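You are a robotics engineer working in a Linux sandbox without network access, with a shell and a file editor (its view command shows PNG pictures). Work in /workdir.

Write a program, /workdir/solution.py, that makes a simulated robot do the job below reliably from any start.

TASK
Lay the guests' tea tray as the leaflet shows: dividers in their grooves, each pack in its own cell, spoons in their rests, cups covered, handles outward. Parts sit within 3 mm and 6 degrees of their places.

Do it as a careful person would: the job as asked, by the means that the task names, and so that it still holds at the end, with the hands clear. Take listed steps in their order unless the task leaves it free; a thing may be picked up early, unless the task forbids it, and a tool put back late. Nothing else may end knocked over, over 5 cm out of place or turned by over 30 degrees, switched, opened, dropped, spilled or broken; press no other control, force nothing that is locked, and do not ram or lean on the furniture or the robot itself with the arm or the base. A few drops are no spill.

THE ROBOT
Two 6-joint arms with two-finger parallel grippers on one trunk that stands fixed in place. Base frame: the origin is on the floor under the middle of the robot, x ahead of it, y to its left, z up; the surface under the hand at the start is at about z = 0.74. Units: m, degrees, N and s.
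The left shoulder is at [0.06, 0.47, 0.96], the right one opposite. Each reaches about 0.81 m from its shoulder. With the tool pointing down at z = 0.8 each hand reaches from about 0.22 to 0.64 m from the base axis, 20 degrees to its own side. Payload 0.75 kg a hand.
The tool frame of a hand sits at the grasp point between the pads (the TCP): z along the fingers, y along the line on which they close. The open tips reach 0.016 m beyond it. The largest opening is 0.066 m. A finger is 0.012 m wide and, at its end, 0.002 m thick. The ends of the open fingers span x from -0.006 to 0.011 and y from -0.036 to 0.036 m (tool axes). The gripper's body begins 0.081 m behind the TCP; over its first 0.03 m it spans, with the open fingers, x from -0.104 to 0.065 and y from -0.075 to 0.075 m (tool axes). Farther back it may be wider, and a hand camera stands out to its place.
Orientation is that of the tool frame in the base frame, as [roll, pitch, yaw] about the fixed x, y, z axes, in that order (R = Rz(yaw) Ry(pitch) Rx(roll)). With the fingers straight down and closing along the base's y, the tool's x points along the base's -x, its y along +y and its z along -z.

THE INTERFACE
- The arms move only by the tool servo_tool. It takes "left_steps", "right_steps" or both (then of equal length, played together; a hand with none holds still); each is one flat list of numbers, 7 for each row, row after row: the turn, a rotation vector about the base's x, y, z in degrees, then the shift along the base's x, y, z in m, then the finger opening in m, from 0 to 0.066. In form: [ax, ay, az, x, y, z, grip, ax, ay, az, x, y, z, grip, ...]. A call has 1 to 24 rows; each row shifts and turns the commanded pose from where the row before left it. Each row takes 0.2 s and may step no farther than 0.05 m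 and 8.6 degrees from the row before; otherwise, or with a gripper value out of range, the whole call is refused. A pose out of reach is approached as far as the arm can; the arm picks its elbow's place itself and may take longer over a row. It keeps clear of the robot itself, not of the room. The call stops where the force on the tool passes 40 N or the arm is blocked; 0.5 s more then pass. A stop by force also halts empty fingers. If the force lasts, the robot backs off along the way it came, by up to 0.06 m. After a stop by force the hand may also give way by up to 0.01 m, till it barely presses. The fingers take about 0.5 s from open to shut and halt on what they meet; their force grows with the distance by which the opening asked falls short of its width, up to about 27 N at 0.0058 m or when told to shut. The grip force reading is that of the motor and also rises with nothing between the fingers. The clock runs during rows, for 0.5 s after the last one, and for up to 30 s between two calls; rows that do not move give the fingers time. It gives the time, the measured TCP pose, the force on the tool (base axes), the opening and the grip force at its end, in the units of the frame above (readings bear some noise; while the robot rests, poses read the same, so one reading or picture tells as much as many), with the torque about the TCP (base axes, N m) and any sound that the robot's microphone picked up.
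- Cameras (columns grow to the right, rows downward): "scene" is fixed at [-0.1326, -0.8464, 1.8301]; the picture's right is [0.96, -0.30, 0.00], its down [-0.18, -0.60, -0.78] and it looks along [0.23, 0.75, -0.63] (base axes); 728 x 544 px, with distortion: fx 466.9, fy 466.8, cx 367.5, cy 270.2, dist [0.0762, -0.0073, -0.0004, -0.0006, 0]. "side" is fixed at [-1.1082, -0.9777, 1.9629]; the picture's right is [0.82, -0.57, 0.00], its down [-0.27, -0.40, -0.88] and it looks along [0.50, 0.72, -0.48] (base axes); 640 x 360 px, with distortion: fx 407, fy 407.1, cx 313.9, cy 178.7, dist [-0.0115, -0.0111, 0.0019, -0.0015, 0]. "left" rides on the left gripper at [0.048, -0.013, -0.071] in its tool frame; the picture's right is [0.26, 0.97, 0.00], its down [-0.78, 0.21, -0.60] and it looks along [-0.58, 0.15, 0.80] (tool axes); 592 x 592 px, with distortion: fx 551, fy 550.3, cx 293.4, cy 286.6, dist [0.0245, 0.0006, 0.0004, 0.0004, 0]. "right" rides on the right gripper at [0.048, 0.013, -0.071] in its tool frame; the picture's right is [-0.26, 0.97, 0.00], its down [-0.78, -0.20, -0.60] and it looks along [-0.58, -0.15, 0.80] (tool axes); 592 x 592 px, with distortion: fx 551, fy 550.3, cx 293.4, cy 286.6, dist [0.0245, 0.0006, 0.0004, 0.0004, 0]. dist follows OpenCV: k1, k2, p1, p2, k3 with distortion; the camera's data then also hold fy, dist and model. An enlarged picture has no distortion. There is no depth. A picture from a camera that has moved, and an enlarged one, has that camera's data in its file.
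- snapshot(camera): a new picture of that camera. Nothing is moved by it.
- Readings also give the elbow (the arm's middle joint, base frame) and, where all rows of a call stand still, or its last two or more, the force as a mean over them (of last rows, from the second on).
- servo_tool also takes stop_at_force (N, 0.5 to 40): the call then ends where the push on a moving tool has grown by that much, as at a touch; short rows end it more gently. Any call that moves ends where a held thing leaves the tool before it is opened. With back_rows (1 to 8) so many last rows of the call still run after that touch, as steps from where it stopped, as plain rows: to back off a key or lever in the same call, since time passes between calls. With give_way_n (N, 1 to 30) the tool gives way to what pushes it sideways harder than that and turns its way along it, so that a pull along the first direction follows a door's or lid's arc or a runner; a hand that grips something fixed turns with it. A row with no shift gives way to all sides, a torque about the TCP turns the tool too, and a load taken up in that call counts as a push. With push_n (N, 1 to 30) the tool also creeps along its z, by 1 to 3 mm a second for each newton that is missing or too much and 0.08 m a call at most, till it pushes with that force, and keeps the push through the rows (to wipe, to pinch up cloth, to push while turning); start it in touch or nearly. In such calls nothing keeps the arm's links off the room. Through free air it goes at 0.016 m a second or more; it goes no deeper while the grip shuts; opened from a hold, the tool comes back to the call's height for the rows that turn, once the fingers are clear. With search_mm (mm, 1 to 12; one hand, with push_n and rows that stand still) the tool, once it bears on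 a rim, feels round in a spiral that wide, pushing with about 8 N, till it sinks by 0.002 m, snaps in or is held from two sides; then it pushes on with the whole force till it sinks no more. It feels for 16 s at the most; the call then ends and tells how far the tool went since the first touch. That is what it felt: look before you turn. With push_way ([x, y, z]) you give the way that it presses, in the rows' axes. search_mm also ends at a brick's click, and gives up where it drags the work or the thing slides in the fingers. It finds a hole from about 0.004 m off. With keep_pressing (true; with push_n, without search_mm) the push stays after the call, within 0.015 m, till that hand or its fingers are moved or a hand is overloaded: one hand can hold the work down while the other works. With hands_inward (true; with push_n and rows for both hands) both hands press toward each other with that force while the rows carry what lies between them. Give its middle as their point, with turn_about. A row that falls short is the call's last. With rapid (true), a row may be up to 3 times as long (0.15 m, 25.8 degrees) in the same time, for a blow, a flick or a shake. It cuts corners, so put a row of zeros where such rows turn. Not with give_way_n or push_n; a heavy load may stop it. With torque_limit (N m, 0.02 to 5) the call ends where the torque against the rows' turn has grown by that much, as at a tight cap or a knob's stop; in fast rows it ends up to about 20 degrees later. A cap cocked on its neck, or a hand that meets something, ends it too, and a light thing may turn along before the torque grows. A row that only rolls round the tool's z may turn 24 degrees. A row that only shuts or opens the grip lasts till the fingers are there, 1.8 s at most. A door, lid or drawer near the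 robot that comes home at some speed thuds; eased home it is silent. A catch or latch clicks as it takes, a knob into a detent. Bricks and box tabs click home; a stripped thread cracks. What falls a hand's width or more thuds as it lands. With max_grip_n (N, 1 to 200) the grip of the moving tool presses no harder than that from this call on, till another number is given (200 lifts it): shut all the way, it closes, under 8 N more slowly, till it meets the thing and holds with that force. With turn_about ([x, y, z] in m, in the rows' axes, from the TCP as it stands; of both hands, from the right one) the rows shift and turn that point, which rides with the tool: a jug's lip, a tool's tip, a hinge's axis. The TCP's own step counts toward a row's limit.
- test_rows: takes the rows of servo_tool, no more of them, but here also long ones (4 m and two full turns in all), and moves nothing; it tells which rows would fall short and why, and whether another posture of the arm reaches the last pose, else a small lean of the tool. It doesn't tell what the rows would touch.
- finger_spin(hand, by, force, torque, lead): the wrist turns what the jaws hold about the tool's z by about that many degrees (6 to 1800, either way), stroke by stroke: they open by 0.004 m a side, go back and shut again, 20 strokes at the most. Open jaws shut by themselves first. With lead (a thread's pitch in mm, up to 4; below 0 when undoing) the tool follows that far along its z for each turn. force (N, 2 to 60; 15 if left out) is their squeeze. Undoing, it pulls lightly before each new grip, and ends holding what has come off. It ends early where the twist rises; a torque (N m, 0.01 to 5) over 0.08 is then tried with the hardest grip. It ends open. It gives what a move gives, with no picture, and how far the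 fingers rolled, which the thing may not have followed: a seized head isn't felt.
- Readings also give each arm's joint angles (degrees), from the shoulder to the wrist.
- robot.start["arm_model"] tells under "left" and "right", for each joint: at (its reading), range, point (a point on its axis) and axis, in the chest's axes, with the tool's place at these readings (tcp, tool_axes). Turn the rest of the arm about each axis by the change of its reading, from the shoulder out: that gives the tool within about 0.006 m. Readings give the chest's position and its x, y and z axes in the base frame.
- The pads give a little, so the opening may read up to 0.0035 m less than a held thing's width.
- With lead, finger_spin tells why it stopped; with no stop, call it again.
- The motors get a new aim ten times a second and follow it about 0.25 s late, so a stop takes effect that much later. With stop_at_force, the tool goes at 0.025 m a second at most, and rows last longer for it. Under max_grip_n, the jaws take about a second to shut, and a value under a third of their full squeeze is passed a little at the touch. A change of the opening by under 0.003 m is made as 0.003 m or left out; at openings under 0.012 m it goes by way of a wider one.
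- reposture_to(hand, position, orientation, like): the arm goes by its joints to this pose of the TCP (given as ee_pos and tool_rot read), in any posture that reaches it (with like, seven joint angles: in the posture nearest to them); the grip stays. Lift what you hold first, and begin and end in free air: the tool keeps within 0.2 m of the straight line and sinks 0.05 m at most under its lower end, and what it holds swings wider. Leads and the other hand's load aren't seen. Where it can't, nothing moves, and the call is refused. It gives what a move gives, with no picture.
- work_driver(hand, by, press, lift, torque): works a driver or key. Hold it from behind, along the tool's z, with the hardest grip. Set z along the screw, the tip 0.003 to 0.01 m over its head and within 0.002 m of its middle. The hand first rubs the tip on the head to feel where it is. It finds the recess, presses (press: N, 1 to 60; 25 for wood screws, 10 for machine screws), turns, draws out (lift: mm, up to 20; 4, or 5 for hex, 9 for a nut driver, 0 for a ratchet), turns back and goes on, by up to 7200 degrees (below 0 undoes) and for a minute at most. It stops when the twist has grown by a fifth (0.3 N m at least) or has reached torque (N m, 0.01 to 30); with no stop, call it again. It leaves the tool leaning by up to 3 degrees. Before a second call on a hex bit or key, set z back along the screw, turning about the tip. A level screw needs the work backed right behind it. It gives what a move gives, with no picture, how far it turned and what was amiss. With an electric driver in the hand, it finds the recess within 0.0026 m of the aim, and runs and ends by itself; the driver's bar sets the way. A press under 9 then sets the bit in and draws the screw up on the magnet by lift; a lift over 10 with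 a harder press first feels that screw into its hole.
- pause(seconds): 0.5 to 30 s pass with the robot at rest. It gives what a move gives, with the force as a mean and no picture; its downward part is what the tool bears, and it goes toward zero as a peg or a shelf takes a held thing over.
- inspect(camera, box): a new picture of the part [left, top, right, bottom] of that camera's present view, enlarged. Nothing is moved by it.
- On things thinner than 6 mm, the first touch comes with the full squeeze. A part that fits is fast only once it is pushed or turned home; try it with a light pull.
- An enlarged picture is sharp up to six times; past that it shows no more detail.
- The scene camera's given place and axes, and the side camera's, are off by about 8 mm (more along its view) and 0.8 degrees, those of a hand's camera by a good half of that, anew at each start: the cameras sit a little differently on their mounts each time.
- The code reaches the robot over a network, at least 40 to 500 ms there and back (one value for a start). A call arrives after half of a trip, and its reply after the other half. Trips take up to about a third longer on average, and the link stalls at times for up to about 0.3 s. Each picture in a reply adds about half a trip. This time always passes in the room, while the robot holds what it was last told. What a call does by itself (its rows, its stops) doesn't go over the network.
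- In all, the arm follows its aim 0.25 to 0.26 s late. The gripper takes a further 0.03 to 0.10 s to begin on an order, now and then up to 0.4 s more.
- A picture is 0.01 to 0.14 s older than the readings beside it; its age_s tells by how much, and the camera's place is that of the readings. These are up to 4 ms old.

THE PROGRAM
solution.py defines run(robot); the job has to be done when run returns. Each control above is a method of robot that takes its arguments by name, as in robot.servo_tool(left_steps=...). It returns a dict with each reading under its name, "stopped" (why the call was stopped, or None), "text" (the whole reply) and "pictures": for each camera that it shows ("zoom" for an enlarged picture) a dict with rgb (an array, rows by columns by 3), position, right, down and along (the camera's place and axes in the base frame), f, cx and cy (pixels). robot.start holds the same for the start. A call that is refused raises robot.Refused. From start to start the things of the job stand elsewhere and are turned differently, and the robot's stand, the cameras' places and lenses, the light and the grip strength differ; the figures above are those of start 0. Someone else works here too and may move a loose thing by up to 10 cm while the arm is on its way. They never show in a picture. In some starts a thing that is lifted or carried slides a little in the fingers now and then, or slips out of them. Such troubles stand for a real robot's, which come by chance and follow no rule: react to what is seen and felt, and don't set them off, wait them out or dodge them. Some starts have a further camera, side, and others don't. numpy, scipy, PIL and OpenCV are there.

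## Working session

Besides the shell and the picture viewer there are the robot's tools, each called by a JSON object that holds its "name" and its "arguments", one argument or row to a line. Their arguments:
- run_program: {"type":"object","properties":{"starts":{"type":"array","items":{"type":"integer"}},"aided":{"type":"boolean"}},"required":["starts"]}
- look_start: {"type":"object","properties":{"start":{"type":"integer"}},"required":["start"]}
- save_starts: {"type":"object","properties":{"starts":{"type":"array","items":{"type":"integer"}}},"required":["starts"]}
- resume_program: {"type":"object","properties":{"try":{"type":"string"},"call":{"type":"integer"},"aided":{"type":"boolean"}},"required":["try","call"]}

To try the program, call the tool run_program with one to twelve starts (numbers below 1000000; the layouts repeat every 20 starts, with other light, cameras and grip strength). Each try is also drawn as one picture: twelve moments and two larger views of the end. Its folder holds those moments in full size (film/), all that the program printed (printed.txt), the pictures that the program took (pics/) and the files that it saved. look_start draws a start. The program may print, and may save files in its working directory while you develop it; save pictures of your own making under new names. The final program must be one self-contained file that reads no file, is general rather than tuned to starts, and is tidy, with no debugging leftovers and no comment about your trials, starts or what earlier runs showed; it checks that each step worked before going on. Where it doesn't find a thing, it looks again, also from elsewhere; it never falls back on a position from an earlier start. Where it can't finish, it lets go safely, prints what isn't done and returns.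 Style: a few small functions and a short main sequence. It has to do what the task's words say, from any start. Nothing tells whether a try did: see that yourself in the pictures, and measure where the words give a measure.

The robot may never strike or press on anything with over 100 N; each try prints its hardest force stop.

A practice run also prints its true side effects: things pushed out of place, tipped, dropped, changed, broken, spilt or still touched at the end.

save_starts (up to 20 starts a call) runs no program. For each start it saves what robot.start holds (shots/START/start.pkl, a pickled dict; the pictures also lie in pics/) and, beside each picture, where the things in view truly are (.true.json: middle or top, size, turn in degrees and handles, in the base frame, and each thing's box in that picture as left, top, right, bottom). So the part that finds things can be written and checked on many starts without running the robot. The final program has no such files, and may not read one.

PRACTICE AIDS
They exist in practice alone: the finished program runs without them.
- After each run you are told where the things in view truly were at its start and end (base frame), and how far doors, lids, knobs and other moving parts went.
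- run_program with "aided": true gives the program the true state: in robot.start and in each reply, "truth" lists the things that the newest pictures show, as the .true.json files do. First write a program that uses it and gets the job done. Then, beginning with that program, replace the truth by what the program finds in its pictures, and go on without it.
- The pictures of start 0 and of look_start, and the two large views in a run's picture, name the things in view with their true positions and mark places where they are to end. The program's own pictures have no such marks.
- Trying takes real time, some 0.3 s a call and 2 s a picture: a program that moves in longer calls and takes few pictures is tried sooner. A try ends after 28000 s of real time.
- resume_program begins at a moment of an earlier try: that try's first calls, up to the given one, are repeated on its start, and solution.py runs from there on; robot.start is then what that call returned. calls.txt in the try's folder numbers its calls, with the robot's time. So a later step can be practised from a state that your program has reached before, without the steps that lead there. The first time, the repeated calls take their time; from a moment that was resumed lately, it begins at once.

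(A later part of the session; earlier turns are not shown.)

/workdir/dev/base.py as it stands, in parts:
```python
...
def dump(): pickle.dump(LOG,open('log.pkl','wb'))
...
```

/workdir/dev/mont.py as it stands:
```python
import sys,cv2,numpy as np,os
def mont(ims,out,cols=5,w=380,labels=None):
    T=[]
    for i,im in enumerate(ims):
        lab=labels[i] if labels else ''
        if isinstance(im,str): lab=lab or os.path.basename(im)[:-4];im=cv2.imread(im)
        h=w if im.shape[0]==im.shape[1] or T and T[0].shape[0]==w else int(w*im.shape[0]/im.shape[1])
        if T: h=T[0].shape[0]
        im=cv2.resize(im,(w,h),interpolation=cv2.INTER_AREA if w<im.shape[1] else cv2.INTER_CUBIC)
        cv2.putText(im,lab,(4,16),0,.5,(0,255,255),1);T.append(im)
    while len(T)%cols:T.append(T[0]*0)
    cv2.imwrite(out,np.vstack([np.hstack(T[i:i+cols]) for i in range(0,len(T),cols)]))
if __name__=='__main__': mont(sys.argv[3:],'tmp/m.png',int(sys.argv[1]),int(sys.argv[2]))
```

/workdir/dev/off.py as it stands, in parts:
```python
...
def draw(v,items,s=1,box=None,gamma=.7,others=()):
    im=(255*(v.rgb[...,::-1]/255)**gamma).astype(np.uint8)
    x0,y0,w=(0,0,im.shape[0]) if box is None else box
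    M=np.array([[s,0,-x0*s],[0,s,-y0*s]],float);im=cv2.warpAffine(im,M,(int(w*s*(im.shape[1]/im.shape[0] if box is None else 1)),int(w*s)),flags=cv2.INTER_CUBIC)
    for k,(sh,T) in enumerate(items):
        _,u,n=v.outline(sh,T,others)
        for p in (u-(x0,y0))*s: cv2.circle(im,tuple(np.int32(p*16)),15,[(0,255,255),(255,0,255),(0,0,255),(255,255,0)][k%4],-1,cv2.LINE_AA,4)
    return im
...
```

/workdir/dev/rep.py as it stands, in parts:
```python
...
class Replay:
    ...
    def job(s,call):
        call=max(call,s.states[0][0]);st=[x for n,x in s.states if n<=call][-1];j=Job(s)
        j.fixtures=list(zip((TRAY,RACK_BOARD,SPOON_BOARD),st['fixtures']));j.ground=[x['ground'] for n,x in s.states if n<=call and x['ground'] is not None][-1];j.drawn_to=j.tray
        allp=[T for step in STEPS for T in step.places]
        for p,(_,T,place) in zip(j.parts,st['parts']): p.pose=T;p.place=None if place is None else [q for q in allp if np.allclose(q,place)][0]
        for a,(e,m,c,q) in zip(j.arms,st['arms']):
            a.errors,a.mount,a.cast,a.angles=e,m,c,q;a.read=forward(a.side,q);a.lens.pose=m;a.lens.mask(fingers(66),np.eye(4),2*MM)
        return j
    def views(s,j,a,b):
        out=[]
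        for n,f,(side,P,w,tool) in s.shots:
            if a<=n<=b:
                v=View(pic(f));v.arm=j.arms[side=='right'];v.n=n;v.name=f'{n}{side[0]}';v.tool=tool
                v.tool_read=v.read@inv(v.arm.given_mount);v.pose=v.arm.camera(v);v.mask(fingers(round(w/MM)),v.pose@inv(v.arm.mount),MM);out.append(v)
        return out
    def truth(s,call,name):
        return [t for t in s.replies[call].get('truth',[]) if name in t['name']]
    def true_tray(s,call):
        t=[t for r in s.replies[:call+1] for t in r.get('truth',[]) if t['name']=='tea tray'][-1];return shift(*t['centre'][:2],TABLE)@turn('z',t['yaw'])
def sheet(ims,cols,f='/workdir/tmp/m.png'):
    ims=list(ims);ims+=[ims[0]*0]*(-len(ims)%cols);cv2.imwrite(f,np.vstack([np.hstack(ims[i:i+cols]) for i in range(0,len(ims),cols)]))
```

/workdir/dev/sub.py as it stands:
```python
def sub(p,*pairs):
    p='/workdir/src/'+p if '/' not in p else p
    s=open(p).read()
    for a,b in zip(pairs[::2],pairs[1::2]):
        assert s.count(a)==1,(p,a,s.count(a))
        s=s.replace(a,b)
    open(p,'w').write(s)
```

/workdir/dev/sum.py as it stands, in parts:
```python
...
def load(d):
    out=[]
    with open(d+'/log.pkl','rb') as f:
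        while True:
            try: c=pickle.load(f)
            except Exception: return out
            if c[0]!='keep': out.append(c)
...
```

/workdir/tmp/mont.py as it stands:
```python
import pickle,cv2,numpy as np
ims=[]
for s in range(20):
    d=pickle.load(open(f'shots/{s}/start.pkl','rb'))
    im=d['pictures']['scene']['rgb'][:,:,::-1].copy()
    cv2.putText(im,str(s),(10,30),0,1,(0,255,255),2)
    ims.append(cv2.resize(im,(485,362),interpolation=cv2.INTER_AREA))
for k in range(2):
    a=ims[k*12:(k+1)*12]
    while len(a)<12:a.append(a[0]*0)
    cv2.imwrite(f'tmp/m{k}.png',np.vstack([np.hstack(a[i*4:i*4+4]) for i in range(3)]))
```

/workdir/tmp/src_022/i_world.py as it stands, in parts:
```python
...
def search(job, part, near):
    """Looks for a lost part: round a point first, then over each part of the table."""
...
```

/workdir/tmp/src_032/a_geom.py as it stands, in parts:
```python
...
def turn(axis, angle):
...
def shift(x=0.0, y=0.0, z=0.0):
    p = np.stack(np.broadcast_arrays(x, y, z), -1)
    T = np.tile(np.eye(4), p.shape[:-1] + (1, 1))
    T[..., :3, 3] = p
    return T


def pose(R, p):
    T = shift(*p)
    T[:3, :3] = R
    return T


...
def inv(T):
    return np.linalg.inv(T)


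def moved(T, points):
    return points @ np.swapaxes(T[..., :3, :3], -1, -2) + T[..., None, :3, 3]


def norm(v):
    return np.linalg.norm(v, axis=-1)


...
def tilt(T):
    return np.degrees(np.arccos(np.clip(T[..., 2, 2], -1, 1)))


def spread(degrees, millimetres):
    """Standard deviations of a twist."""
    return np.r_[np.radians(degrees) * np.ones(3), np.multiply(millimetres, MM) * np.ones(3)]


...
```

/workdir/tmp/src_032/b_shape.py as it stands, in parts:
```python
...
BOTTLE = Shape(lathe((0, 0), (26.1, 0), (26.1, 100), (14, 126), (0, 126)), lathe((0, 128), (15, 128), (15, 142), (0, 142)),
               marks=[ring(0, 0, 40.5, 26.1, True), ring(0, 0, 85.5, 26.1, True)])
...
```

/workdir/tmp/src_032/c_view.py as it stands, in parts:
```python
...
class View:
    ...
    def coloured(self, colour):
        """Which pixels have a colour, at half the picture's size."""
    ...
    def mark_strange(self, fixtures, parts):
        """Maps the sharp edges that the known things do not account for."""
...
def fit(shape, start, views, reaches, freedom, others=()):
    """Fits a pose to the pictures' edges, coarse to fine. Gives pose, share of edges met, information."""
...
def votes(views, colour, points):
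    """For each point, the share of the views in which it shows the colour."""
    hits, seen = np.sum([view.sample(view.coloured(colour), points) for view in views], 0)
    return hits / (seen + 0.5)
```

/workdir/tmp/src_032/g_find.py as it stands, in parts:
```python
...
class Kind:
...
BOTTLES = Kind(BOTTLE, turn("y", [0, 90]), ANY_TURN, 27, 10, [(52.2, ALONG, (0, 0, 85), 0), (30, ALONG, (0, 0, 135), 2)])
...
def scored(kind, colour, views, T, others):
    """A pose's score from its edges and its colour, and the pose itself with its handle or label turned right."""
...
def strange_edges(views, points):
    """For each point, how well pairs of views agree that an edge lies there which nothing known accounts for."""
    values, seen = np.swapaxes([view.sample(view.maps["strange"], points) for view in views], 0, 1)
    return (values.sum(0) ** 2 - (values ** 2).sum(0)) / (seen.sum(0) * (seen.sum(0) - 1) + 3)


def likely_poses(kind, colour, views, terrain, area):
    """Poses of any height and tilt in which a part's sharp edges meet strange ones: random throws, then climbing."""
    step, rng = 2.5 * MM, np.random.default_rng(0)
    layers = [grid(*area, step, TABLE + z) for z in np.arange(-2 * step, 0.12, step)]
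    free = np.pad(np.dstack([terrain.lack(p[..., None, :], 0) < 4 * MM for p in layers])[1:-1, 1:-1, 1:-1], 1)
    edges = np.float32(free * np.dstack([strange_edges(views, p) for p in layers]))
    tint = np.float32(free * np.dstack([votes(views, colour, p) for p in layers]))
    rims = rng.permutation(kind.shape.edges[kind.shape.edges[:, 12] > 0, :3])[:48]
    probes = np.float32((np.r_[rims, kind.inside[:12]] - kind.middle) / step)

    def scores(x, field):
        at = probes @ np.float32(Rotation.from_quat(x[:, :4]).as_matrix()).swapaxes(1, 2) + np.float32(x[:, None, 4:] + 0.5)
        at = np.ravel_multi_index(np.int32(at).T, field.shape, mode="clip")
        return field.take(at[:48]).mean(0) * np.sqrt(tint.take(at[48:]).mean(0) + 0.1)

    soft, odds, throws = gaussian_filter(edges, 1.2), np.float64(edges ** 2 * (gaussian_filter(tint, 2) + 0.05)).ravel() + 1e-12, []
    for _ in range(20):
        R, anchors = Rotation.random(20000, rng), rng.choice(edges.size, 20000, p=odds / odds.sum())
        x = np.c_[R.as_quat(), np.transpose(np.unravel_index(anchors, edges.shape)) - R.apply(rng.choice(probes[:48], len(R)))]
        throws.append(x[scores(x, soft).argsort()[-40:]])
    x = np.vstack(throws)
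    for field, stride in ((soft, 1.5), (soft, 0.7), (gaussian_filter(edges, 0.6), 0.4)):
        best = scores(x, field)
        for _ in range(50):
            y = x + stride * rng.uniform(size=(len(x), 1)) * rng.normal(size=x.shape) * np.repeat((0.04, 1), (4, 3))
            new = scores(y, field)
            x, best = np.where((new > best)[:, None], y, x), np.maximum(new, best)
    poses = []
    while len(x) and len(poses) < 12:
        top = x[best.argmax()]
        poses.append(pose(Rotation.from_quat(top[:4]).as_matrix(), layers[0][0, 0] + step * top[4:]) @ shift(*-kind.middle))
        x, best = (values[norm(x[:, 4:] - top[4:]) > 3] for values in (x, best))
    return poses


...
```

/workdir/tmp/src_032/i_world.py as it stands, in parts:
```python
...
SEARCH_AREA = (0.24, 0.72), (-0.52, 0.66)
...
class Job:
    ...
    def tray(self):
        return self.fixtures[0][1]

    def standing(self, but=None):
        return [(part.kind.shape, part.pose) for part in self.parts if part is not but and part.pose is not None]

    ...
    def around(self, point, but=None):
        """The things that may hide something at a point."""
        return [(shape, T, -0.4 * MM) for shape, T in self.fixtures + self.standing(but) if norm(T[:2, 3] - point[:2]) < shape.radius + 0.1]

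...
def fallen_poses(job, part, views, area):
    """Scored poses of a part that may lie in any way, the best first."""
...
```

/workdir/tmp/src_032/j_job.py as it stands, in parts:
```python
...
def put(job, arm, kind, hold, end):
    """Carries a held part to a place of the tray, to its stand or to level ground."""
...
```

View /workdir/tmp/m.png

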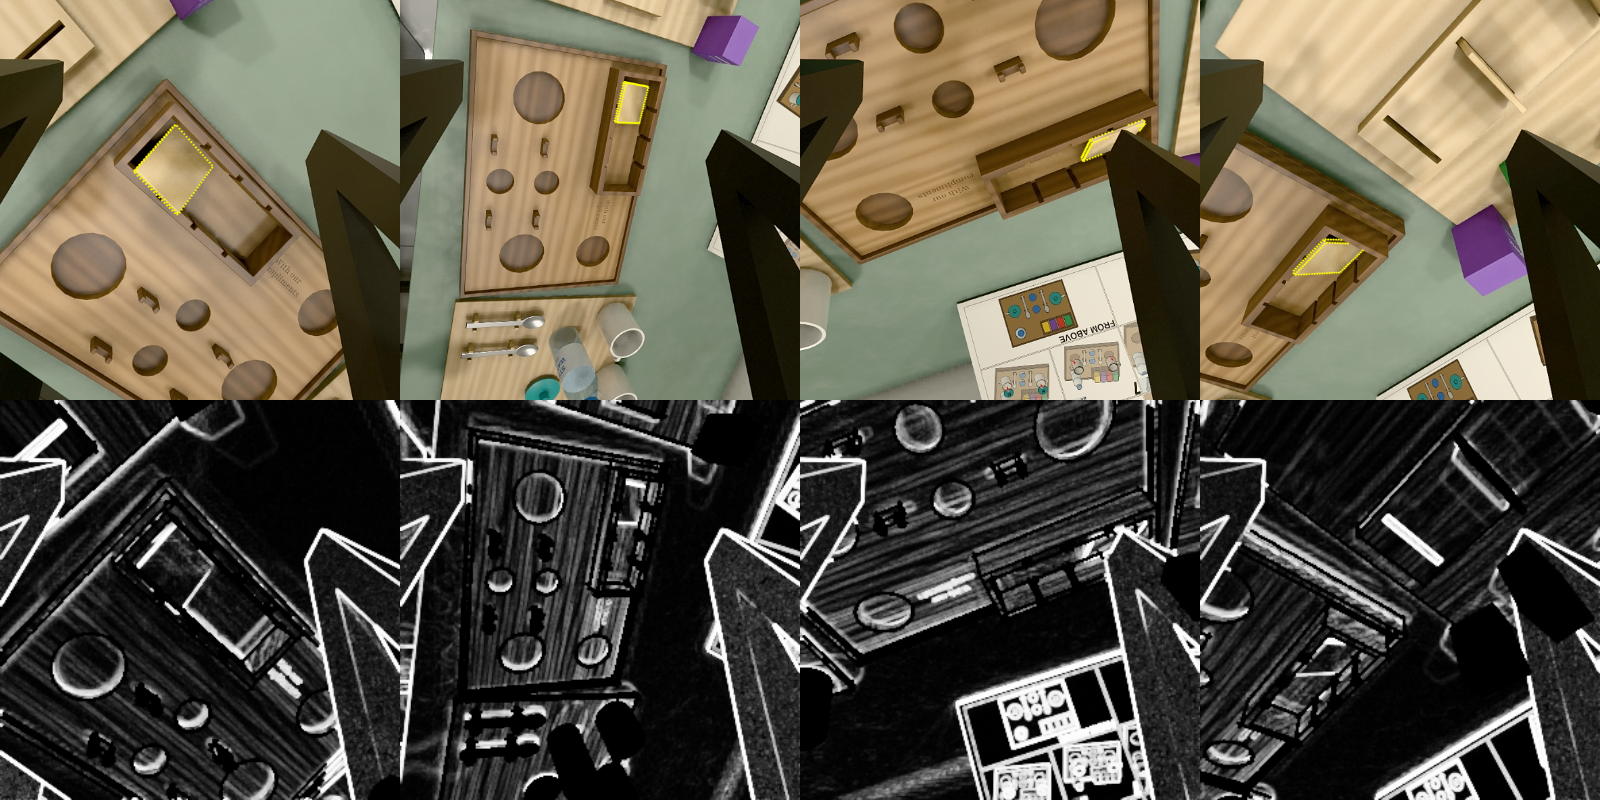

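```bash
cd /workdir
cat dev/sl.py dev/off.py; sed -n 1,3p dev/sub.py
```

```text
"""sl.py RUN..: slips and how they ended"""
from rep import *
import re
NM={'green tea':'green','breakfast tea':'breakfast','coffee':'coffee pack','cup':'tea cup','sugar':'sugar'}
for d in sorted(sum([glob.glob(f'/workdir/runs/{r}_start*') for r in sys.argv[1:]],[])):
    if not os.path.exists(d+'/notes.txt'): continue
    L=open(d+'/notes.txt').read().splitlines();R=None;nc=0
    for i,l in enumerate(L):
        m=re.search(r'CARRY (.*?) (left|right) [\d.]+ \[(.*?)\] [\d.]+ \[(.*?)\]',l)
        if m: name=m[1];a=np.array(m[3].split(),float);b=np.array(m[4].split(),float);nc+=1
        if 'gripped' in l: t0=float(l.split()[0])
        m=re.search(r'#(\d+) TROUBLE in put.*(left the tool|dropped).*\[(.*)\]',l)
        if m:
            R=R or Replay(d);n=int(m[1]);p=np.array(m[3].split(),float)/1e3
            ts=[t for k in range(n+2,min(n+14,len(R.replies))) for t in R.truth(k,NM.get(name,name))]
            t=min(ts[-12:],key=lambda t:norm(np.array(t['centre'][:2])-p[:2])) if ts else None
            f=[x for x in L[i:] if 'located '+name in x][:1]
            print(d[14:],n,name,'carry',nc,'dt %.0f'%(float(l.split()[0])-t0),'way %.2f/%.2f'%(norm(p[:2]-a),norm(b-a)),'z %.0f'%(p[2]*1e3-740),'->',(np.array(t['centre'])-(0,0,.74)).round(3) if t else None,'d %.2f'%norm(np.array(t['centre'][:2])-p[:2]) if t else '',t and t.get('tilt',0),'found',[re.sub(r' +',' ',x).split('#')[1].split('[')[0].replace('located '+name,'') for x in f])
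"""offline helpers on top of src/*"""
import sys,os,glob,json,pickle,time
sys.path.insert(0,'/workdir/dev')
from mont import mont
def src(*names):
    for n in names: exec(compile(open(n).read(),n,'exec'),globals())
note=keep=lambda *a:None
dp=lambda A,B:'mm%s deg%s'%((untwist(inv(A)@B)[3:]*1e3).round(1),np.degrees(untwist(inv(A)@B)[:3]).round(1))
src(*sorted(glob.glob('/workdir/src/[a-z]_*.py')))
np.set_printoptions(precision=3,suppress=True,linewidth=200)
def read_tool(r,side): return pose(Rotation.from_euler('xyz',r[side+'_tool_rot'],degrees=True).as_matrix(),r[side+'_ee_pos'])
def pic(f):
    c=json.load(open(f[:-3]+'json'));c['rgb']=cv2.imread(f)[...,::-1];return c
def load_old(run):
    L=pickle.load(open(run+'/log.pkl','rb'));S=[l for l in L if l['kind']=='snap']
    fs=[f for f in sorted(glob.glob(run+'/pics/*.png')) if '/000_' not in f];vs=[]
    for l,f in zip(S,fs):
        v=View(pic(f));v.name=os.path.basename(f)[:-4];v.side=l['side'];v.tool=read_tool(l['arm'],v.side);v.width=l['arm'][v.side+'_width'];v.l=l;vs.append(v)
    return L,vs
def darkmask(vs):
    m=np.percentile([v.rgb.max(2) for v in vs],85,axis=0)<45
    m=cv2.dilate(cv2.morphologyEx(m.astype(np.uint8),cv2.MORPH_CLOSE,np.ones((41,41))),np.ones((13,13)))
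    for v in vs: v.blind=m
def draw(v,items,s=1,box=None,gamma=.7,others=()):
    im=(255*(v.rgb[...,::-1]/255)**gamma).astype(np.uint8)
    x0,y0,w=(0,0,im.shape[0]) if box is None else box
    M=np.array([[s,0,-x0*s],[0,s,-y0*s]],float);im=cv2.warpAffine(im,M,(int(w*s*(im.shape[1]/im.shape[0] if box is None else 1)),int(w*s)),flags=cv2.INTER_CUBIC)
    for k,(sh,T) in enumerate(items):
        _,u,n=v.outline(sh,T,others)
        for p in (u-(x0,y0))*s: cv2.circle(im,tuple(np.int32(p*16)),15,[(0,255,255),(255,0,255),(0,0,255),(255,255,0)][k%4],-1,cv2.LINE_AA,4)
    return im
def crop(v,sh,T,size=400,pad=1.25,items=None,**k):
    u=v.project(moved(T,sh.corners));c=(u.min(0)+u.max(0))/2;w=(u.max(0)-u.min(0)).max()*pad
    return cv2.resize(draw(v,[(sh,T)] if items is None else items,size/w,(c[0]-w/2,c[1]-w/2,w),**k),(size,size))

def calls(run):
    out=[]
    with open(run+'/log.pkl','rb') as f:
        while True:
            try: out.append(pickle.load(f))
            except EOFError: return out
def with_pics(run,i,r):
    r=dict(r);r['pictures']={c:dict(p,rgb=cv2.imread(f'{run}/pics/{i:03d}_{c}.png')[...,::-1]) for c,p in r.get('pictures',{}).items()};return r
class Snaps:
    """feeds the recorded snapshots of a run"""
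    def __init__(s,run): s.run,s.C=run,calls(run);s.start=with_pics(run,0,s.C[0][2]);s.truth=s.start.get('truth')
    def views(s,arms,last=None):
        out=[]
        for i,(name,k,r) in enumerate(s.C[:last]):
            if 'left_ee_pos' in r:
                for a in arms.values(): a.take(r)
            if name=='snapshot' and k['camera'] in arms:
                s.snapshot=lambda camera:with_pics(s.run,i,r);v=arms[k['camera']].look();v.name=f'{i}{k["camera"][0]}';out.append(v)
        return out
    def truths(s):
        seen={}
        for _,_,r in s.C:
            for t in r.get('truth',[]): seen[t['name'],tuple(np.round(t['centre'],3))]=t
        return list(seen.values())
def dataset(run):
    S=Snaps(run);arms={s:Arm(S,s) for s in SIGN};return S,arms,S.views(arms)

class Survey:
    """013 dataset: pictures only"""
    def __init__(s,n):
        s.n=n;s.run=f'/workdir/runs/013_start{n}';s.start=pickle.load(open(f'/workdir/shots/{n}/start.pkl','rb'))
        s.arms={k:Arm(s,k) for k in SIGN};s.views=[]
        for f in sorted(glob.glob(s.run+'/pics/*.png')):
            if '/000_' in f: continue
            side=f[:-4].split('_')[-1];s.snapshot=lambda camera:{'pictures':{side:pic(f)}}
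            v=s.arms[side].look();v.name=os.path.basename(f)[:5];s.views.append(v)
        seen={}
        for f in glob.glob(f'/workdir/shots/{n}/pics/*.true.json'):
            d=json.load(open(f));d=d['things'] if isinstance(d,dict) else d
            for t in d: seen[t['name'],tuple(np.round(t['centre'],3))]=t
        s.truth=list(seen.values())
SET=[0,1,2,3,4,5,7,11,13,15,18]

def calibrated(n):
    S=Survey(n);S.F,A=pickle.load(open(f'/workdir/tmp/cal{n}.pkl','rb'))
    for a,x in zip(S.arms.values(),A): a.errors,a.mount,a.cast,a.lens.blind=x;a.lens.pose=a.mount
    for v in S.views: v.pose=v.arm.camera(v);v.blind=v.arm.lens.blind
    tr=[t for t in S.truth if t['name']=='tea tray'][0]
    S.to_truth=shift(*tr['centre'][:2],TABLE)@turn('z',tr['yaw'])@inv(S.F[0][1])
    return S
def sub(p,*pairs):
    p='/workdir/src/'+p if '/' not in p else p
    s=open(p).read()
```

```bash
cd /workdir/dev && cat > b0.py <<'E'
"""b0.py RUN..: lists drop cases into tmp/cases.pkl"""
from rep import *
import re
NM={'green tea':'green','breakfast tea':'breakfast','coffee':'coffee pack','cup':'tea cup','sugar':'sugar'}
C=[]
for d in sorted(sum([glob.glob(f'/workdir/runs/{r}_start*') for r in sys.argv[1:]],[])):
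    if not os.path.exists(d+'/notes.txt'): continue
    L=open(d+'/notes.txt').read().splitlines();R=None
    num=lambda l:int(l.split('#')[1].split()[0])
    for i,l in enumerate(L):
        m=re.search(r'CARRY (.*?) (left|right) [\d.]+ \[(.*?)\] [\d.]+ \[(.*?)\]',l)
        if m: name=m[1];a=np.array(m[3].split(),float);nc=num(l)
        m=re.search(r'#(\d+) TROUBLE in put.*(left the tool|dropped).*\[(.*)\]',l)
        if m:
            R=R or Replay(d);n=int(m[1]);p=np.array(m[3].split(),float)/1e3
            rv=[k for k in range(i,len(L)) if 'REVIEW' in L[k]]
            if not rv: continue
            pt=np.array(L[rv[0]].split('[')[1].split(']')[0].split(),float);a0=num(L[rv[0]]);b0=[k for k,_ in R.states if k>a0]
            if not b0: continue
            b0=b0[0];j0=R.job(nc);k=min([k for k,q in enumerate(j0.parts) if q.name==name and q.pose is not None],key=lambda k:norm(j0.parts[k].pose[:2,3]-a))
            W=R.job(b0).tray@inv(R.true_tray(b0))
            ts=[t for c in range(a0,b0+1) for t in R.truth(c,NM.get(name,name))]
            cs=[moved(W,np.array([t['centre']]))[0] for t in ts]
            cs=[c for c in cs if all(norm(moved(q.pose,q.kind.middle[None])[0]-c)>.022 for kk,q in enumerate(j0.parts) if kk!=k and q.name==name and q.pose is not None)]
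            c=min(cs,key=lambda c:norm(c[:2]-p[:2])) if cs else None
            C.append((os.path.basename(d),nc,a0,b0,k,pt,c));print(len(C)-1,C[-1],name)
pickle.dump(C,open('/workdir/tmp/cases.pkl','wb'))
E
cat > b1.py <<'E'
"""b1.py [cases]: the general detector on the drop cases"""
from rep import *
C=pickle.load(open('/workdir/tmp/cases.pkl','rb'));R=None
for i in map(int,sys.argv[1:]):
    run,nc,a,b,k,pt,c=C[i]
    R=R if R and R.run.endswith(run) else Replay(run);j=R.job(b);j0=R.job(nc);vs=R.views(j,a,b)
    for q,q0 in zip(j.parts,j0.parts):
        if q.kind is j.parts[k].kind: q.pose=q0.pose
    part=j.parts[k];part.pose=None
    area=np.array([np.clip(pt[k]+np.array([-.15,.15]),*SEARCH_AREA[k]) for k in(0,1)])
    t0=time.process_time();F=fallen_poses(j,part,vs,area)
    mid=lambda T:moved(T,part.kind.middle[None])[0]
    off=lambda T:-1 if c is None else norm(mid(T)-c)*1e3
    print(i,run,part.name,len(vs),'%.0fs'%(time.process_time()-t0),'OK  ' if 0<=off(F[0][1])<19 else 'BAD ',' '.join('%.0fmm:%.2f/t%.0f'%(off(T),s,tilt(T)) for s,T in F),flush=True)
E
python3 b0.py 029 031 032
```

```text
0 ('029_start20', 729, 743, 752, 12, array([0.43, 0.11]), array([0.403, 0.09 , 0.811])) cup
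1 ('029_start20', 968, 984, 995, 13, array([ 0.44, -0.04]), array([ 0.44 , -0.048,  0.783])) cup
2 ('029_start24', 89, 99, 108, 0, array([0.56, 0.31]), array([0.56 , 0.299, 0.768])) divider
3 ('029_start31', 852, 867, 876, 12, array([ 0.6 , -0.43]), array([ 0.613, -0.442,  0.781])) cup
4 ('031_start14', 536, 548, 559, 11, array([ 0.35, -0.11]), array([ 0.367, -0.181,  0.761])) spoon
5 ('031_start28', 827, 841, 852, 12, array([ 0.45, -0.2 ]), array([ 0.534, -0.227,  0.781])) cup
6 ('032_start19', 509, 521, 536, 10, array([ 0.39, -0.11]), array([ 0.435, -0.168,  0.761])) spoon
7 ('032_start19', 729, 742, 757, 11, array([ 0.39, -0.02]), array([ 0.406, -0.086,  0.762])) spoon
8 ('032_start19', 868, 882, 897, 15, array([ 0.3 , -0.19]), array([ 0.325, -0.248,  0.754])) cover
9 ('032_start21', 86, 99, 114, 1, array([0.48, 0.26]), array([0.523, 0.24 , 0.742])) divider
10 ('032_start21', 423, 436, 451, 8, array([0.38, 0.3 ]), array([0.377, 0.361, 0.762])) milk
11 ('032_start21', 598, 614, 629, 11, array([ 0.36, -0.12]), array([ 0.376, -0.188,  0.767])) spoon
12 ('032_start21', 671, 686, 701, 12, array([ 0.52, -0.16]), array([ 0.558, -0.155,  0.781])) cup
13 ('032_start21', 774, 786, 801, 15, array([ 0.33, -0.  ]), array([ 0.278, -0.136,  0.754])) cover
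14 ('032_start23', 63, 73, 88, 2, array([0.52, 0.02]), array([0.553, 0.079, 0.765])) divider
15 ('032_start23', 175, 187, 202, 1, array([0.5, 0.1]), array([0.506, 0.151, 0.764])) divider
16 ('032_start23', 450, 463, 478, 7, array([ 0.38, -0.06]), None) bottle
17 ('032_start23', 759, 770, 786, 8, array([0.37, 0.29]), array([0.326, 0.35 , 0.762])) milk
18 ('032_start23', 847, 859, 874, 11, array([ 0.35, -0.13]), array([ 0.364, -0.145,  0.767])) spoon
19 ('032_start26', 468, 482, 497, 11, array([ 0.3 , -0.02]), array([ 0.327, -0.078,  0.75 ])) spoon
20 ('032_start26', 687, 700, 715, 13, array([ 0.49, -0.09]), array([ 0.517, -0.095,  0.782])) cup
21 ('032_start26', 754, 769, 784, 14, array([ 0.44, -0.18]), array([ 0.434, -0.262,  0.762])) cover
22 ('032_start26', 844, 858, 873, 15, array([ 0.38, -0.06]), array([ 0.375, -0.063,  0.76 ])) cover
23 ('032_start33', 61, 74, 89, 2, array([0.46, 0.33]), array([0.458, 0.334, 0.772])) divider
24 ('032_start33', 153, 169, 184, 0, array([0.47, 0.47]), array([0.457, 0.453, 0.766])) divider
25 ('032_start33', 266, 279, 294, 5, array([0.5 , 0.15]), array([0.539, 0.189, 0.773])) coffee
26 ('032_start33', 332, 349, 365, 4, array([0.4 , 0.38]), array([0.436, 0.429, 0.78 ])) breakfast tea
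27 ('032_start33', 445, 459, 475, 7, array([ 0.47, -0.03]), None) bottle
28 ('032_start33', 760, 778, 793, 12, array([ 0.37, -0.04]), array([ 0.362, -0.06 ,  0.791])) cup
29 ('032_start35', 184, 197, 212, 0, array([0.47, 0.27]), array([0.463, 0.319, 0.766])) divider
30 ('032_start35', 361, 377, 392, 4, array([0.48, 0.37]), array([0.565, 0.455, 0.772])) breakfast tea
31 ('032_start35', 463, 479, 494, 3, array([0.56, 0.35]), array([0.577, 0.369, 0.781])) green tea
32 ('032_start35', 529, 548, 556, 7, array([ 0.48, -0.22]), None) bottle
33 ('032_start35', 670, 683, 698, 10, array([0.36, 0.  ]), array([ 0.361, -0.061,  0.762])) spoon
34 ('032_start35', 919, 937, 952, 15, array([ 0.38, -0.18]), array([ 0.407, -0.261,  0.762])) cover
35 ('032_start35', 952, 963, 978, 14, array([ 0.33, -0.2 ]), array([ 0.349, -0.259,  0.764])) cover
36 ('032_start37', 65, 77, 92, 2, array([0.52, 0.19]), array([0.476, 0.203, 0.742])) divider
37 ('032_start37', 365, 383, 391, 7, array([ 0.5 , -0.27]), None) bottle
38 ('032_start37', 423, 436, 452, 8, array([0.39, 0.1 ]), array([0.386, 0.171, 0.78 ])) milk
39 ('032_start37', 579, 592, 607, 11, array([ 0.37, -0.19]), array([ 0.388, -0.249,  0.75 ])) spoon
40 ('032_start38', 68, 81, 96, 2, array([0.5 , 0.08]), array([0.488, 0.143, 0.778])) divider
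41 ('032_start49', 159, 170, 186, 0, array([0.57, 0.17]), array([0.595, 0.217, 0.748])) divider
42 ('032_start49', 186, 201, 217, 1, array([0.53, 0.  ]), array([0.54 , 0.035, 0.776])) divider
43 ('032_start49', 738, 749, 764, 8, array([0.41, 0.35]), array([0.408, 0.35 , 0.762])) milk
44 ('032_start49', 840, 854, 869, 11, array([ 0.44, -0.27]), array([ 0.442, -0.276,  0.761])) spoon
45 ('032_start49', 1038, 1054, 1070, 12, array([ 0.42, -0.15]), array([ 0.424, -0.115,  0.773])) cup
46 ('032_start52', 108, 124, 139, 0, array([0.42, 0.52]), array([0.418, 0.534, 0.772])) divider
47 ('032_start52', 184, 196, 211, 1, array([0.48, 0.23]), array([0.533, 0.279, 0.742])) divider
48 ('032_start52', 947, 962, 977, 1, array([0.43, 0.09]), array([0.434, 0.107, 0.777])) divider
49 ('032_start52', 1110, 1127, 1142, 6, array([0.61, 0.3 ]), array([0.609, 0.326, 0.773])) sugar
```

```bash
cd /workdir/dev && cat > e.py <<'E'
from off import sub
sub('g_find.py',
'np.arange(-2 * step, 0.12, step)]','np.arange(-2 * step, 0.1 + kind.middle[2], step)]',
'''    tint = np.float32(free''','''    edges = np.maximum(edges - gaussian_filter(edges, 4), 0)
    tint = np.float32(free''',
'''        throws.append(x[scores(x, soft).argsort()[-40:]])
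    x = np.vstack(throws)
''','''        throws.append(x[scores(x, soft).argsort()[-400:]])
    x = np.vstack(throws)
    x = x[np.argsort(-scores(x, soft))]
    x = x[np.sort(np.unique(np.c_[x[:, 4:6] // 8, np.arange(len(x)) % 12], axis=0, return_index=True)[1])[:900]]
''',
'''len(poses) < 12:''','''len(poses) < 16:''',
'''top[4:]) > 3]''','''top[4:]) > 5]''')
E
python3 e.py; (python3 b1.py $(seq 0 24) > ../tmp/b1a.txt 2>&1 &) ; python3 b1.py $(seq 25 49) > ../tmp/b1b.txt 2>&1; sleep 20; cat ../tmp/b1a.txt ../tmp/b1b.txt
```

```text
0 029_start20 cup 4 9s OK   11mm:0.66/t1 11mm:0.66/t1 15mm:0.22/t175
1 029_start20 cup 4 9s OK   12mm:0.60/t0 12mm:0.59/t0 12mm:0.59/t0
2 029_start24 divider 4 4s OK   5mm:0.64/t169 5mm:0.64/t11 79mm:0.26/t157
3 029_start31 cup 4 6s OK   12mm:0.60/t0 12mm:0.60/t0 12mm:0.60/t0
4 031_start14 spoon 4 5s OK   2mm:0.57/t33 2mm:0.57/t38 2mm:0.54/t40
5 031_start28 cup 4 7s OK   11mm:0.51/t0 11mm:0.51/t0 11mm:0.50/t0
6 032_start19 spoon 6 6s OK   3mm:0.58/t10 3mm:0.57/t176 148mm:0.20/t114
7 032_start19 spoon 6 7s OK   2mm:0.61/t2 2mm:0.61/t2 2mm:0.60/t3
8 032_start19 cover 6 5s OK   2mm:0.53/t0 2mm:0.53/t0 13mm:0.35/t180
9 032_start21 divider 6 4s OK   1mm:0.65/t90 106mm:0.53/t86 116mm:0.29/t143
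10 032_start21 milk 6 5s OK   2mm:0.57/t1 26mm:0.33/t179 25mm:0.29/t173
11 032_start21 spoon 6 6s OK   3mm:0.59/t2 3mm:0.58/t2 2mm:0.56/t2
12 032_start21 cup 6 9s OK   11mm:0.64/t0 11mm:0.64/t0 11mm:0.63/t0
13 032_start21 cover 6 5s OK   12mm:0.30/t168 21mm:0.18/t120 21mm:0.17/t102
14 032_start23 divider 6 4s OK   1mm:0.75/t97 54mm:0.28/t110 52mm:0.22/t110
15 032_start23 divider 6 4s OK   2mm:0.72/t96 2mm:0.72/t96 2mm:0.72/t96
16 032_start23 bottle 6 7s BAD  -1mm:0.09/t81 -1mm:0.08/t31 -1mm:0.07/t36
17 032_start23 milk 6 4s OK   3mm:0.66/t0 27mm:0.32/t178 27mm:0.30/t175
18 032_start23 spoon 6 5s BAD  31mm:0.61/t1 30mm:0.61/t177 31mm:0.59/t8
19 032_start26 spoon 6 5s OK   3mm:0.64/t161 3mm:0.63/t160 3mm:0.62/t178
20 032_start26 cup 6 11s OK   14mm:0.61/t17 14mm:0.61/t17 14mm:0.61/t17
21 032_start26 cover 6 6s OK   3mm:0.60/t0 13mm:0.39/t180 7mm:0.26/t20
22 032_start26 cover 6 7s OK   2mm:0.59/t14 2mm:0.59/t14 2mm:0.59/t14
23 032_start33 divider 6 5s OK   1mm:0.60/t180 18mm:0.30/t47 16mm:0.28/t169
24 032_start33 divider 6 5s OK   1mm:0.66/t90 1mm:0.66/t90 1mm:0.58/t86
25 032_start33 coffee 6 7s OK   1mm:0.72/t0 1mm:0.72/t0 1mm:0.72/t0
26 032_start33 breakfast tea 6 6s OK   2mm:0.72/t90 2mm:0.72/t90 2mm:0.72/t90
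27 032_start33 bottle 6 6s BAD  -1mm:0.17/t108 -1mm:0.16/t92 -1mm:0.13/t100
28 032_start33 cup 6 11s OK   10mm:0.57/t13 10mm:0.57/t13 10mm:0.56/t13
29 032_start35 divider 6 5s OK   2mm:0.65/t89 73mm:0.24/t88 89mm:0.22/t178
30 032_start35 breakfast tea 6 5s OK   3mm:0.67/t90 3mm:0.67/t90 3mm:0.67/t90
31 032_start35 green tea 6 5s OK   3mm:0.69/t0 3mm:0.69/t0 3mm:0.68/t0
32 032_start35 bottle 4 7s BAD  -1mm:0.49/t0 -1mm:0.14/t171 -1mm:0.09/t6
33 032_start35 spoon 6 6s OK   1mm:0.60/t2 1mm:0.60/t2 3mm:0.59/t177
34 032_start35 cover 6 4s OK   2mm:0.48/t0 14mm:0.36/t180 14mm:0.35/t180
35 032_start35 cover 6 4s OK   2mm:0.51/t4 2mm:0.51/t4 14mm:0.36/t176
36 032_start37 divider 6 4s OK   1mm:0.73/t90 1mm:0.73/t90 237mm:0.33/t75
37 032_start37 bottle 4 3s BAD  -1mm:0.18/t44 -1mm:0.16/t56 -1mm:0.11/t141
38 032_start37 milk 6 5s OK   1mm:0.72/t0 26mm:0.36/t176 20mm:0.33/t158
39 032_start37 spoon 6 5s OK   2mm:0.57/t170 1mm:0.56/t177 1mm:0.56/t177
40 032_start38 divider 6 4s OK   1mm:0.68/t88 149mm:0.35/t87 145mm:0.23/t88
41 032_start49 divider 6 4s OK   1mm:0.64/t88 1mm:0.64/t88 1mm:0.64/t92
42 032_start49 divider 6 4s OK   1mm:0.64/t94 1mm:0.64/t86 1mm:0.64/t86
43 032_start49 milk 6 4s OK   2mm:0.62/t1 2mm:0.61/t0 27mm:0.32/t180
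44 032_start49 spoon 6 5s OK   3mm:0.58/t1 3mm:0.58/t1 3mm:0.58/t1
45 032_start49 cup 6 9s OK   12mm:0.62/t0 12mm:0.61/t0 12mm:0.61/t0
46 032_start52 divider 6 4s BAD  110mm:0.31/t125 113mm:0.26/t130 100mm:0.20/t116
47 032_start52 divider 6 5s OK   2mm:0.73/t90 2mm:0.72/t90 2mm:0.72/t90
48 032_start52 divider 6 5s BAD  82mm:0.42/t79 102mm:0.37/t65 115mm:0.34/t68
49 032_start52 sugar 6 5s OK   3mm:0.71/t0 3mm:0.70/t0 142mm:0.04/t114
Traceback (most recent call last):
  File "/workdir/dev/e.py", line 1, in <module>
    from off import sub
ImportError: cannot import name 'sub' from 'off' (/workdir/dev/off.py)
```

```bash
cd /workdir/dev && sed -i 's/from off import sub/from sub import sub/' e.py && python3 e.py && (python3 b1.py $(seq 0 24) > ../tmp/b1a.txt 2>&1 &) ; python3 b1.py $(seq 25 49) > ../tmp/b1b.txt 2>&1; sleep 20; cat ../tmp/b1a.txt ../tmp/b1b.txt | awk '{print}' | grep -E 'BAD|divider|^13 '
```

```text
2 029_start24 divider 4 4s OK   5mm:0.64/t11 71mm:0.56/t90 92mm:0.25/t93
9 032_start21 divider 6 5s OK   1mm:0.65/t90 173mm:0.28/t138 117mm:0.26/t143
13 032_start21 cover 6 6s OK   3mm:0.44/t167 22mm:0.21/t98 17mm:0.21/t124
14 032_start23 divider 6 4s OK   1mm:0.75/t97 1mm:0.75/t83 17mm:0.60/t90
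15 032_start23 divider 6 5s OK   2mm:0.72/t96 2mm:0.72/t96 2mm:0.72/t96
16 032_start23 bottle 6 8s BAD  -1mm:0.21/t136 -1mm:0.08/t98 -1mm:0.06/t97
18 032_start23 spoon 6 6s BAD  32mm:0.60/t144 34mm:0.38/t157 33mm:0.37/t175
23 032_start33 divider 6 4s OK   1mm:0.60/t180 40mm:0.57/t73 18mm:0.30/t47
24 032_start33 divider 6 4s OK   1mm:0.66/t90 23mm:0.40/t95 12mm:0.31/t79
27 032_start33 bottle 6 7s BAD  -1mm:0.17/t69 -1mm:0.15/t79 -1mm:0.12/t137
29 032_start35 divider 6 5s OK   2mm:0.65/t89 54mm:0.61/t87 81mm:0.18/t22
32 032_start35 bottle 4 6s BAD  -1mm:0.49/t0 -1mm:0.27/t1 -1mm:0.22/t8
36 032_start37 divider 6 5s OK   1mm:0.73/t90 109mm:0.44/t91 107mm:0.26/t138
37 032_start37 bottle 4 6s BAD  -1mm:0.42/t0 -1mm:0.42/t0 -1mm:0.14/t148
40 032_start38 divider 6 5s OK   1mm:0.68/t92 7mm:0.49/t113 48mm:0.36/t91
41 032_start49 divider 6 4s OK   1mm:0.64/t88 1mm:0.64/t92 198mm:0.25/t91
42 032_start49 divider 6 4s OK   1mm:0.64/t86 120mm:0.54/t113 23mm:0.25/t96
46 032_start52 divider 6 4s BAD  127mm:0.69/t87 116mm:0.30/t90 103mm:0.19/t112
47 032_start52 divider 6 5s OK   2mm:0.73/t90 2mm:0.72/t90 2mm:0.72/t90
48 032_start52 divider 6 5s OK   1mm:0.70/t90 52mm:0.36/t120 47mm:0.35/t100
```

```bash
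cd /workdir/dev && sed -i "s|' '.join('%.0fmm:%.2f/t%.0f'%(off(T),s,tilt(T)) for s,T in F)|' '.join('%.0fmm:%.2f/t%.0f/e%.2f/p%.1f/n%d'%(off(T),s,tilt(T),strange_edges(vs,moved(T,part.kind.shape.edges[:,:3])).mean(),max(max(sh.depth(moved(inv(P)@T,part.kind.inside)).max() for sh,P in j.fixtures),TABLE-moved(T,part.kind.inside)[:,2].min())*1e3,sum(len(v.outline(part.kind.shape,T,j.around(T[:3,3]))[0]) for v in vs)) for s,T in F)|" b1.py && (python3 b1.py 2 9 13 14 18 23 24 > ../tmp/b1a.txt 2>&1 &) ; python3 b1.py 29 36 40 42 46 48 32 37 > ../tmp/b1b.txt 2>&1; cat ../tmp/b1a.txt ../tmp/b1b.txt
```

```text
2 029_start24 divider 4 4s OK   5mm:0.64/t11/e0.35/p-0.5/n420 71mm:0.56/t90/e0.24/p7.7/n214 92mm:0.25/t93/e0.28/p6.3/n294
9 032_start21 divider 6 4s OK   1mm:0.65/t90/e0.60/p0.3/n534 173mm:0.28/t138/e0.24/p6.3/n270 117mm:0.26/t143/e0.32/p2.6/n511
13 032_start21 cover 6 5s OK   3mm:0.44/t167/e0.17/p1.4/n581 22mm:0.21/t98/e0.23/p6.3/n657 17mm:0.21/t124/e0.23/p4.7/n594
14 032_start23 divider 6 4s OK   1mm:0.75/t97/e0.29/p-0.2/n410 1mm:0.75/t83/e0.29/p-0.2/n410 17mm:0.60/t90/e0.11/p10.0/n168
18 032_start23 spoon 6 6s BAD  32mm:0.60/t144/e0.51/p3.9/n431 34mm:0.38/t157/e0.49/p1.8/n625 33mm:0.37/t175/e0.41/p2.6/n551
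23 032_start33 divider 6 4s OK   1mm:0.60/t180/e0.46/p7.8/n415 40mm:0.57/t73/e0.05/p9.6/n190 18mm:0.30/t47/e0.27/p-3.0/n630
24 032_start33 divider 6 4s OK   1mm:0.66/t90/e0.59/p-0.4/n630 23mm:0.40/t95/e0.44/p3.0/n501 12mm:0.31/t79/e0.35/p-0.3/n572
29 032_start35 divider 6 4s OK   2mm:0.65/t89/e0.49/p0.3/n578 54mm:0.61/t87/e0.20/p6.1/n177 81mm:0.18/t22/e0.26/p1.9/n497
36 032_start37 divider 6 4s OK   1mm:0.73/t90/e0.55/p0.0/n541 109mm:0.44/t91/e0.19/p3.7/n404 107mm:0.26/t138/e0.27/p1.7/n428
40 032_start38 divider 6 4s OK   1mm:0.68/t92/e0.26/p-2.3/n539 7mm:0.49/t113/e0.13/p1.7/n337 48mm:0.36/t91/e0.11/p1.2/n483
42 032_start49 divider 6 4s OK   1mm:0.64/t86/e0.35/p-2.3/n537 120mm:0.54/t113/e0.06/p10.0/n77 23mm:0.25/t96/e0.29/p8.8/n397
46 032_start52 divider 6 4s BAD  127mm:0.69/t87/e0.31/p1.8/n353 116mm:0.30/t90/e0.41/p-2.7/n409 103mm:0.19/t112/e0.33/p2.5/n498
48 032_start52 divider 6 5s OK   1mm:0.70/t90/e0.13/p-2.1/n377 52mm:0.36/t120/e0.15/p4.1/n425 47mm:0.35/t100/e0.15/p2.8/n394
32 032_start35 bottle 4 6s BAD  -1mm:0.49/t0/e0.15/p0.5/n680 -1mm:0.27/t1/e0.13/p-14.1/n731 -1mm:0.22/t8/e0.12/p0.5/n645
37 032_start37 bottle 4 6s BAD  -1mm:0.42/t0/e0.13/p-0.4/n804 -1mm:0.42/t0/e0.13/p-0.4/n803 -1mm:0.14/t148/e0.06/p-35.7/n244
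```

```bash
cd /workdir/dev && grep -h -A0 'located bottle' ../runs/032_start3[357]/notes.txt; cat > x6.py <<'E'
from rep import *
C=pickle.load(open('/workdir/tmp/cases.pkl','rb'));ims=[]
for i in (16,27,37):
    run,nc,a,b,k,pt,c=C[i]
    R=Replay(run);j=R.job(b+40*(i==27));vs=R.views(j,a,b);part=j.parts[k];T=part.pose;part.pose=None
    if i==16:
        best=[]
        for t in (25,35,45):
          for z in (.75,.76):
            best.append(fit(BOTTLE,shift(.412,-.105,z)@turn('x',-t),vs,(14,10,8,5,3,2,1),spread(8,6),j.around(np.array([.41,-.07,.8]))))
        T=max(best,key=lambda f:f[1])[0]
    for v in vs: v.mark_strange(j.fixtures,j.standing())
    print(T[:3,3],tilt(T),scored(BOTTLES,part.colour,vs,T,j.around(T[:3,3]))[0],np.sort(votes(vs,part.colour,moved(T,BOTTLES.inside)))[::10],strange_edges(vs,moved(T,BOTTLE.edges[BOTTLE.edges[:,12]>0,:3])).mean())
    for v in vs[:2]:
        ims+=[cv2.resize(draw(v,[(BOTTLE,T)]),(330,330)),cv2.resize(np.uint8(np.dstack([v.coloured('blue'),v.coloured('white'),v.coloured('white')]))*255,(330,330))]
sheet(ims,4)
E
python3 x6.py
```

```text
  81 #41  located bottle 0.52 [ 506.88 -164.29  748.23] 0.16
--
 874 #475  located bottle 0.48 [475.36 -42.01 771.5 ] 59.80
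--
  75 #42  located bottle 0.50 [ 479.14 -219.84  747.99] 0.06
--
  67 #41  located bottle 0.47 [ 494.7  -274.54  748.21] 0.08
[ 0.416 -0.109  0.753] 34.75966947619489 0.538372127900517 [0.308 0.462 0.615 0.769 0.769 0.923 0.923 0.923 0.923 0.923 0.923 0.923] 0.17821509
[ 0.475 -0.042  0.771] 59.93567135220432 0.45040289820068574 [0.364 0.727 0.769 0.889 0.889 0.909 0.909 0.909 0.909 0.909 0.909 0.909] 0.16462116
[ 0.497 -0.273  0.748] 0.0618695484620669 0.41549623082583415 [0.222 0.444 0.667 0.667 0.667 0.667 0.889 0.889 0.889 0.889 0.889 0.889] 0.21924768
```

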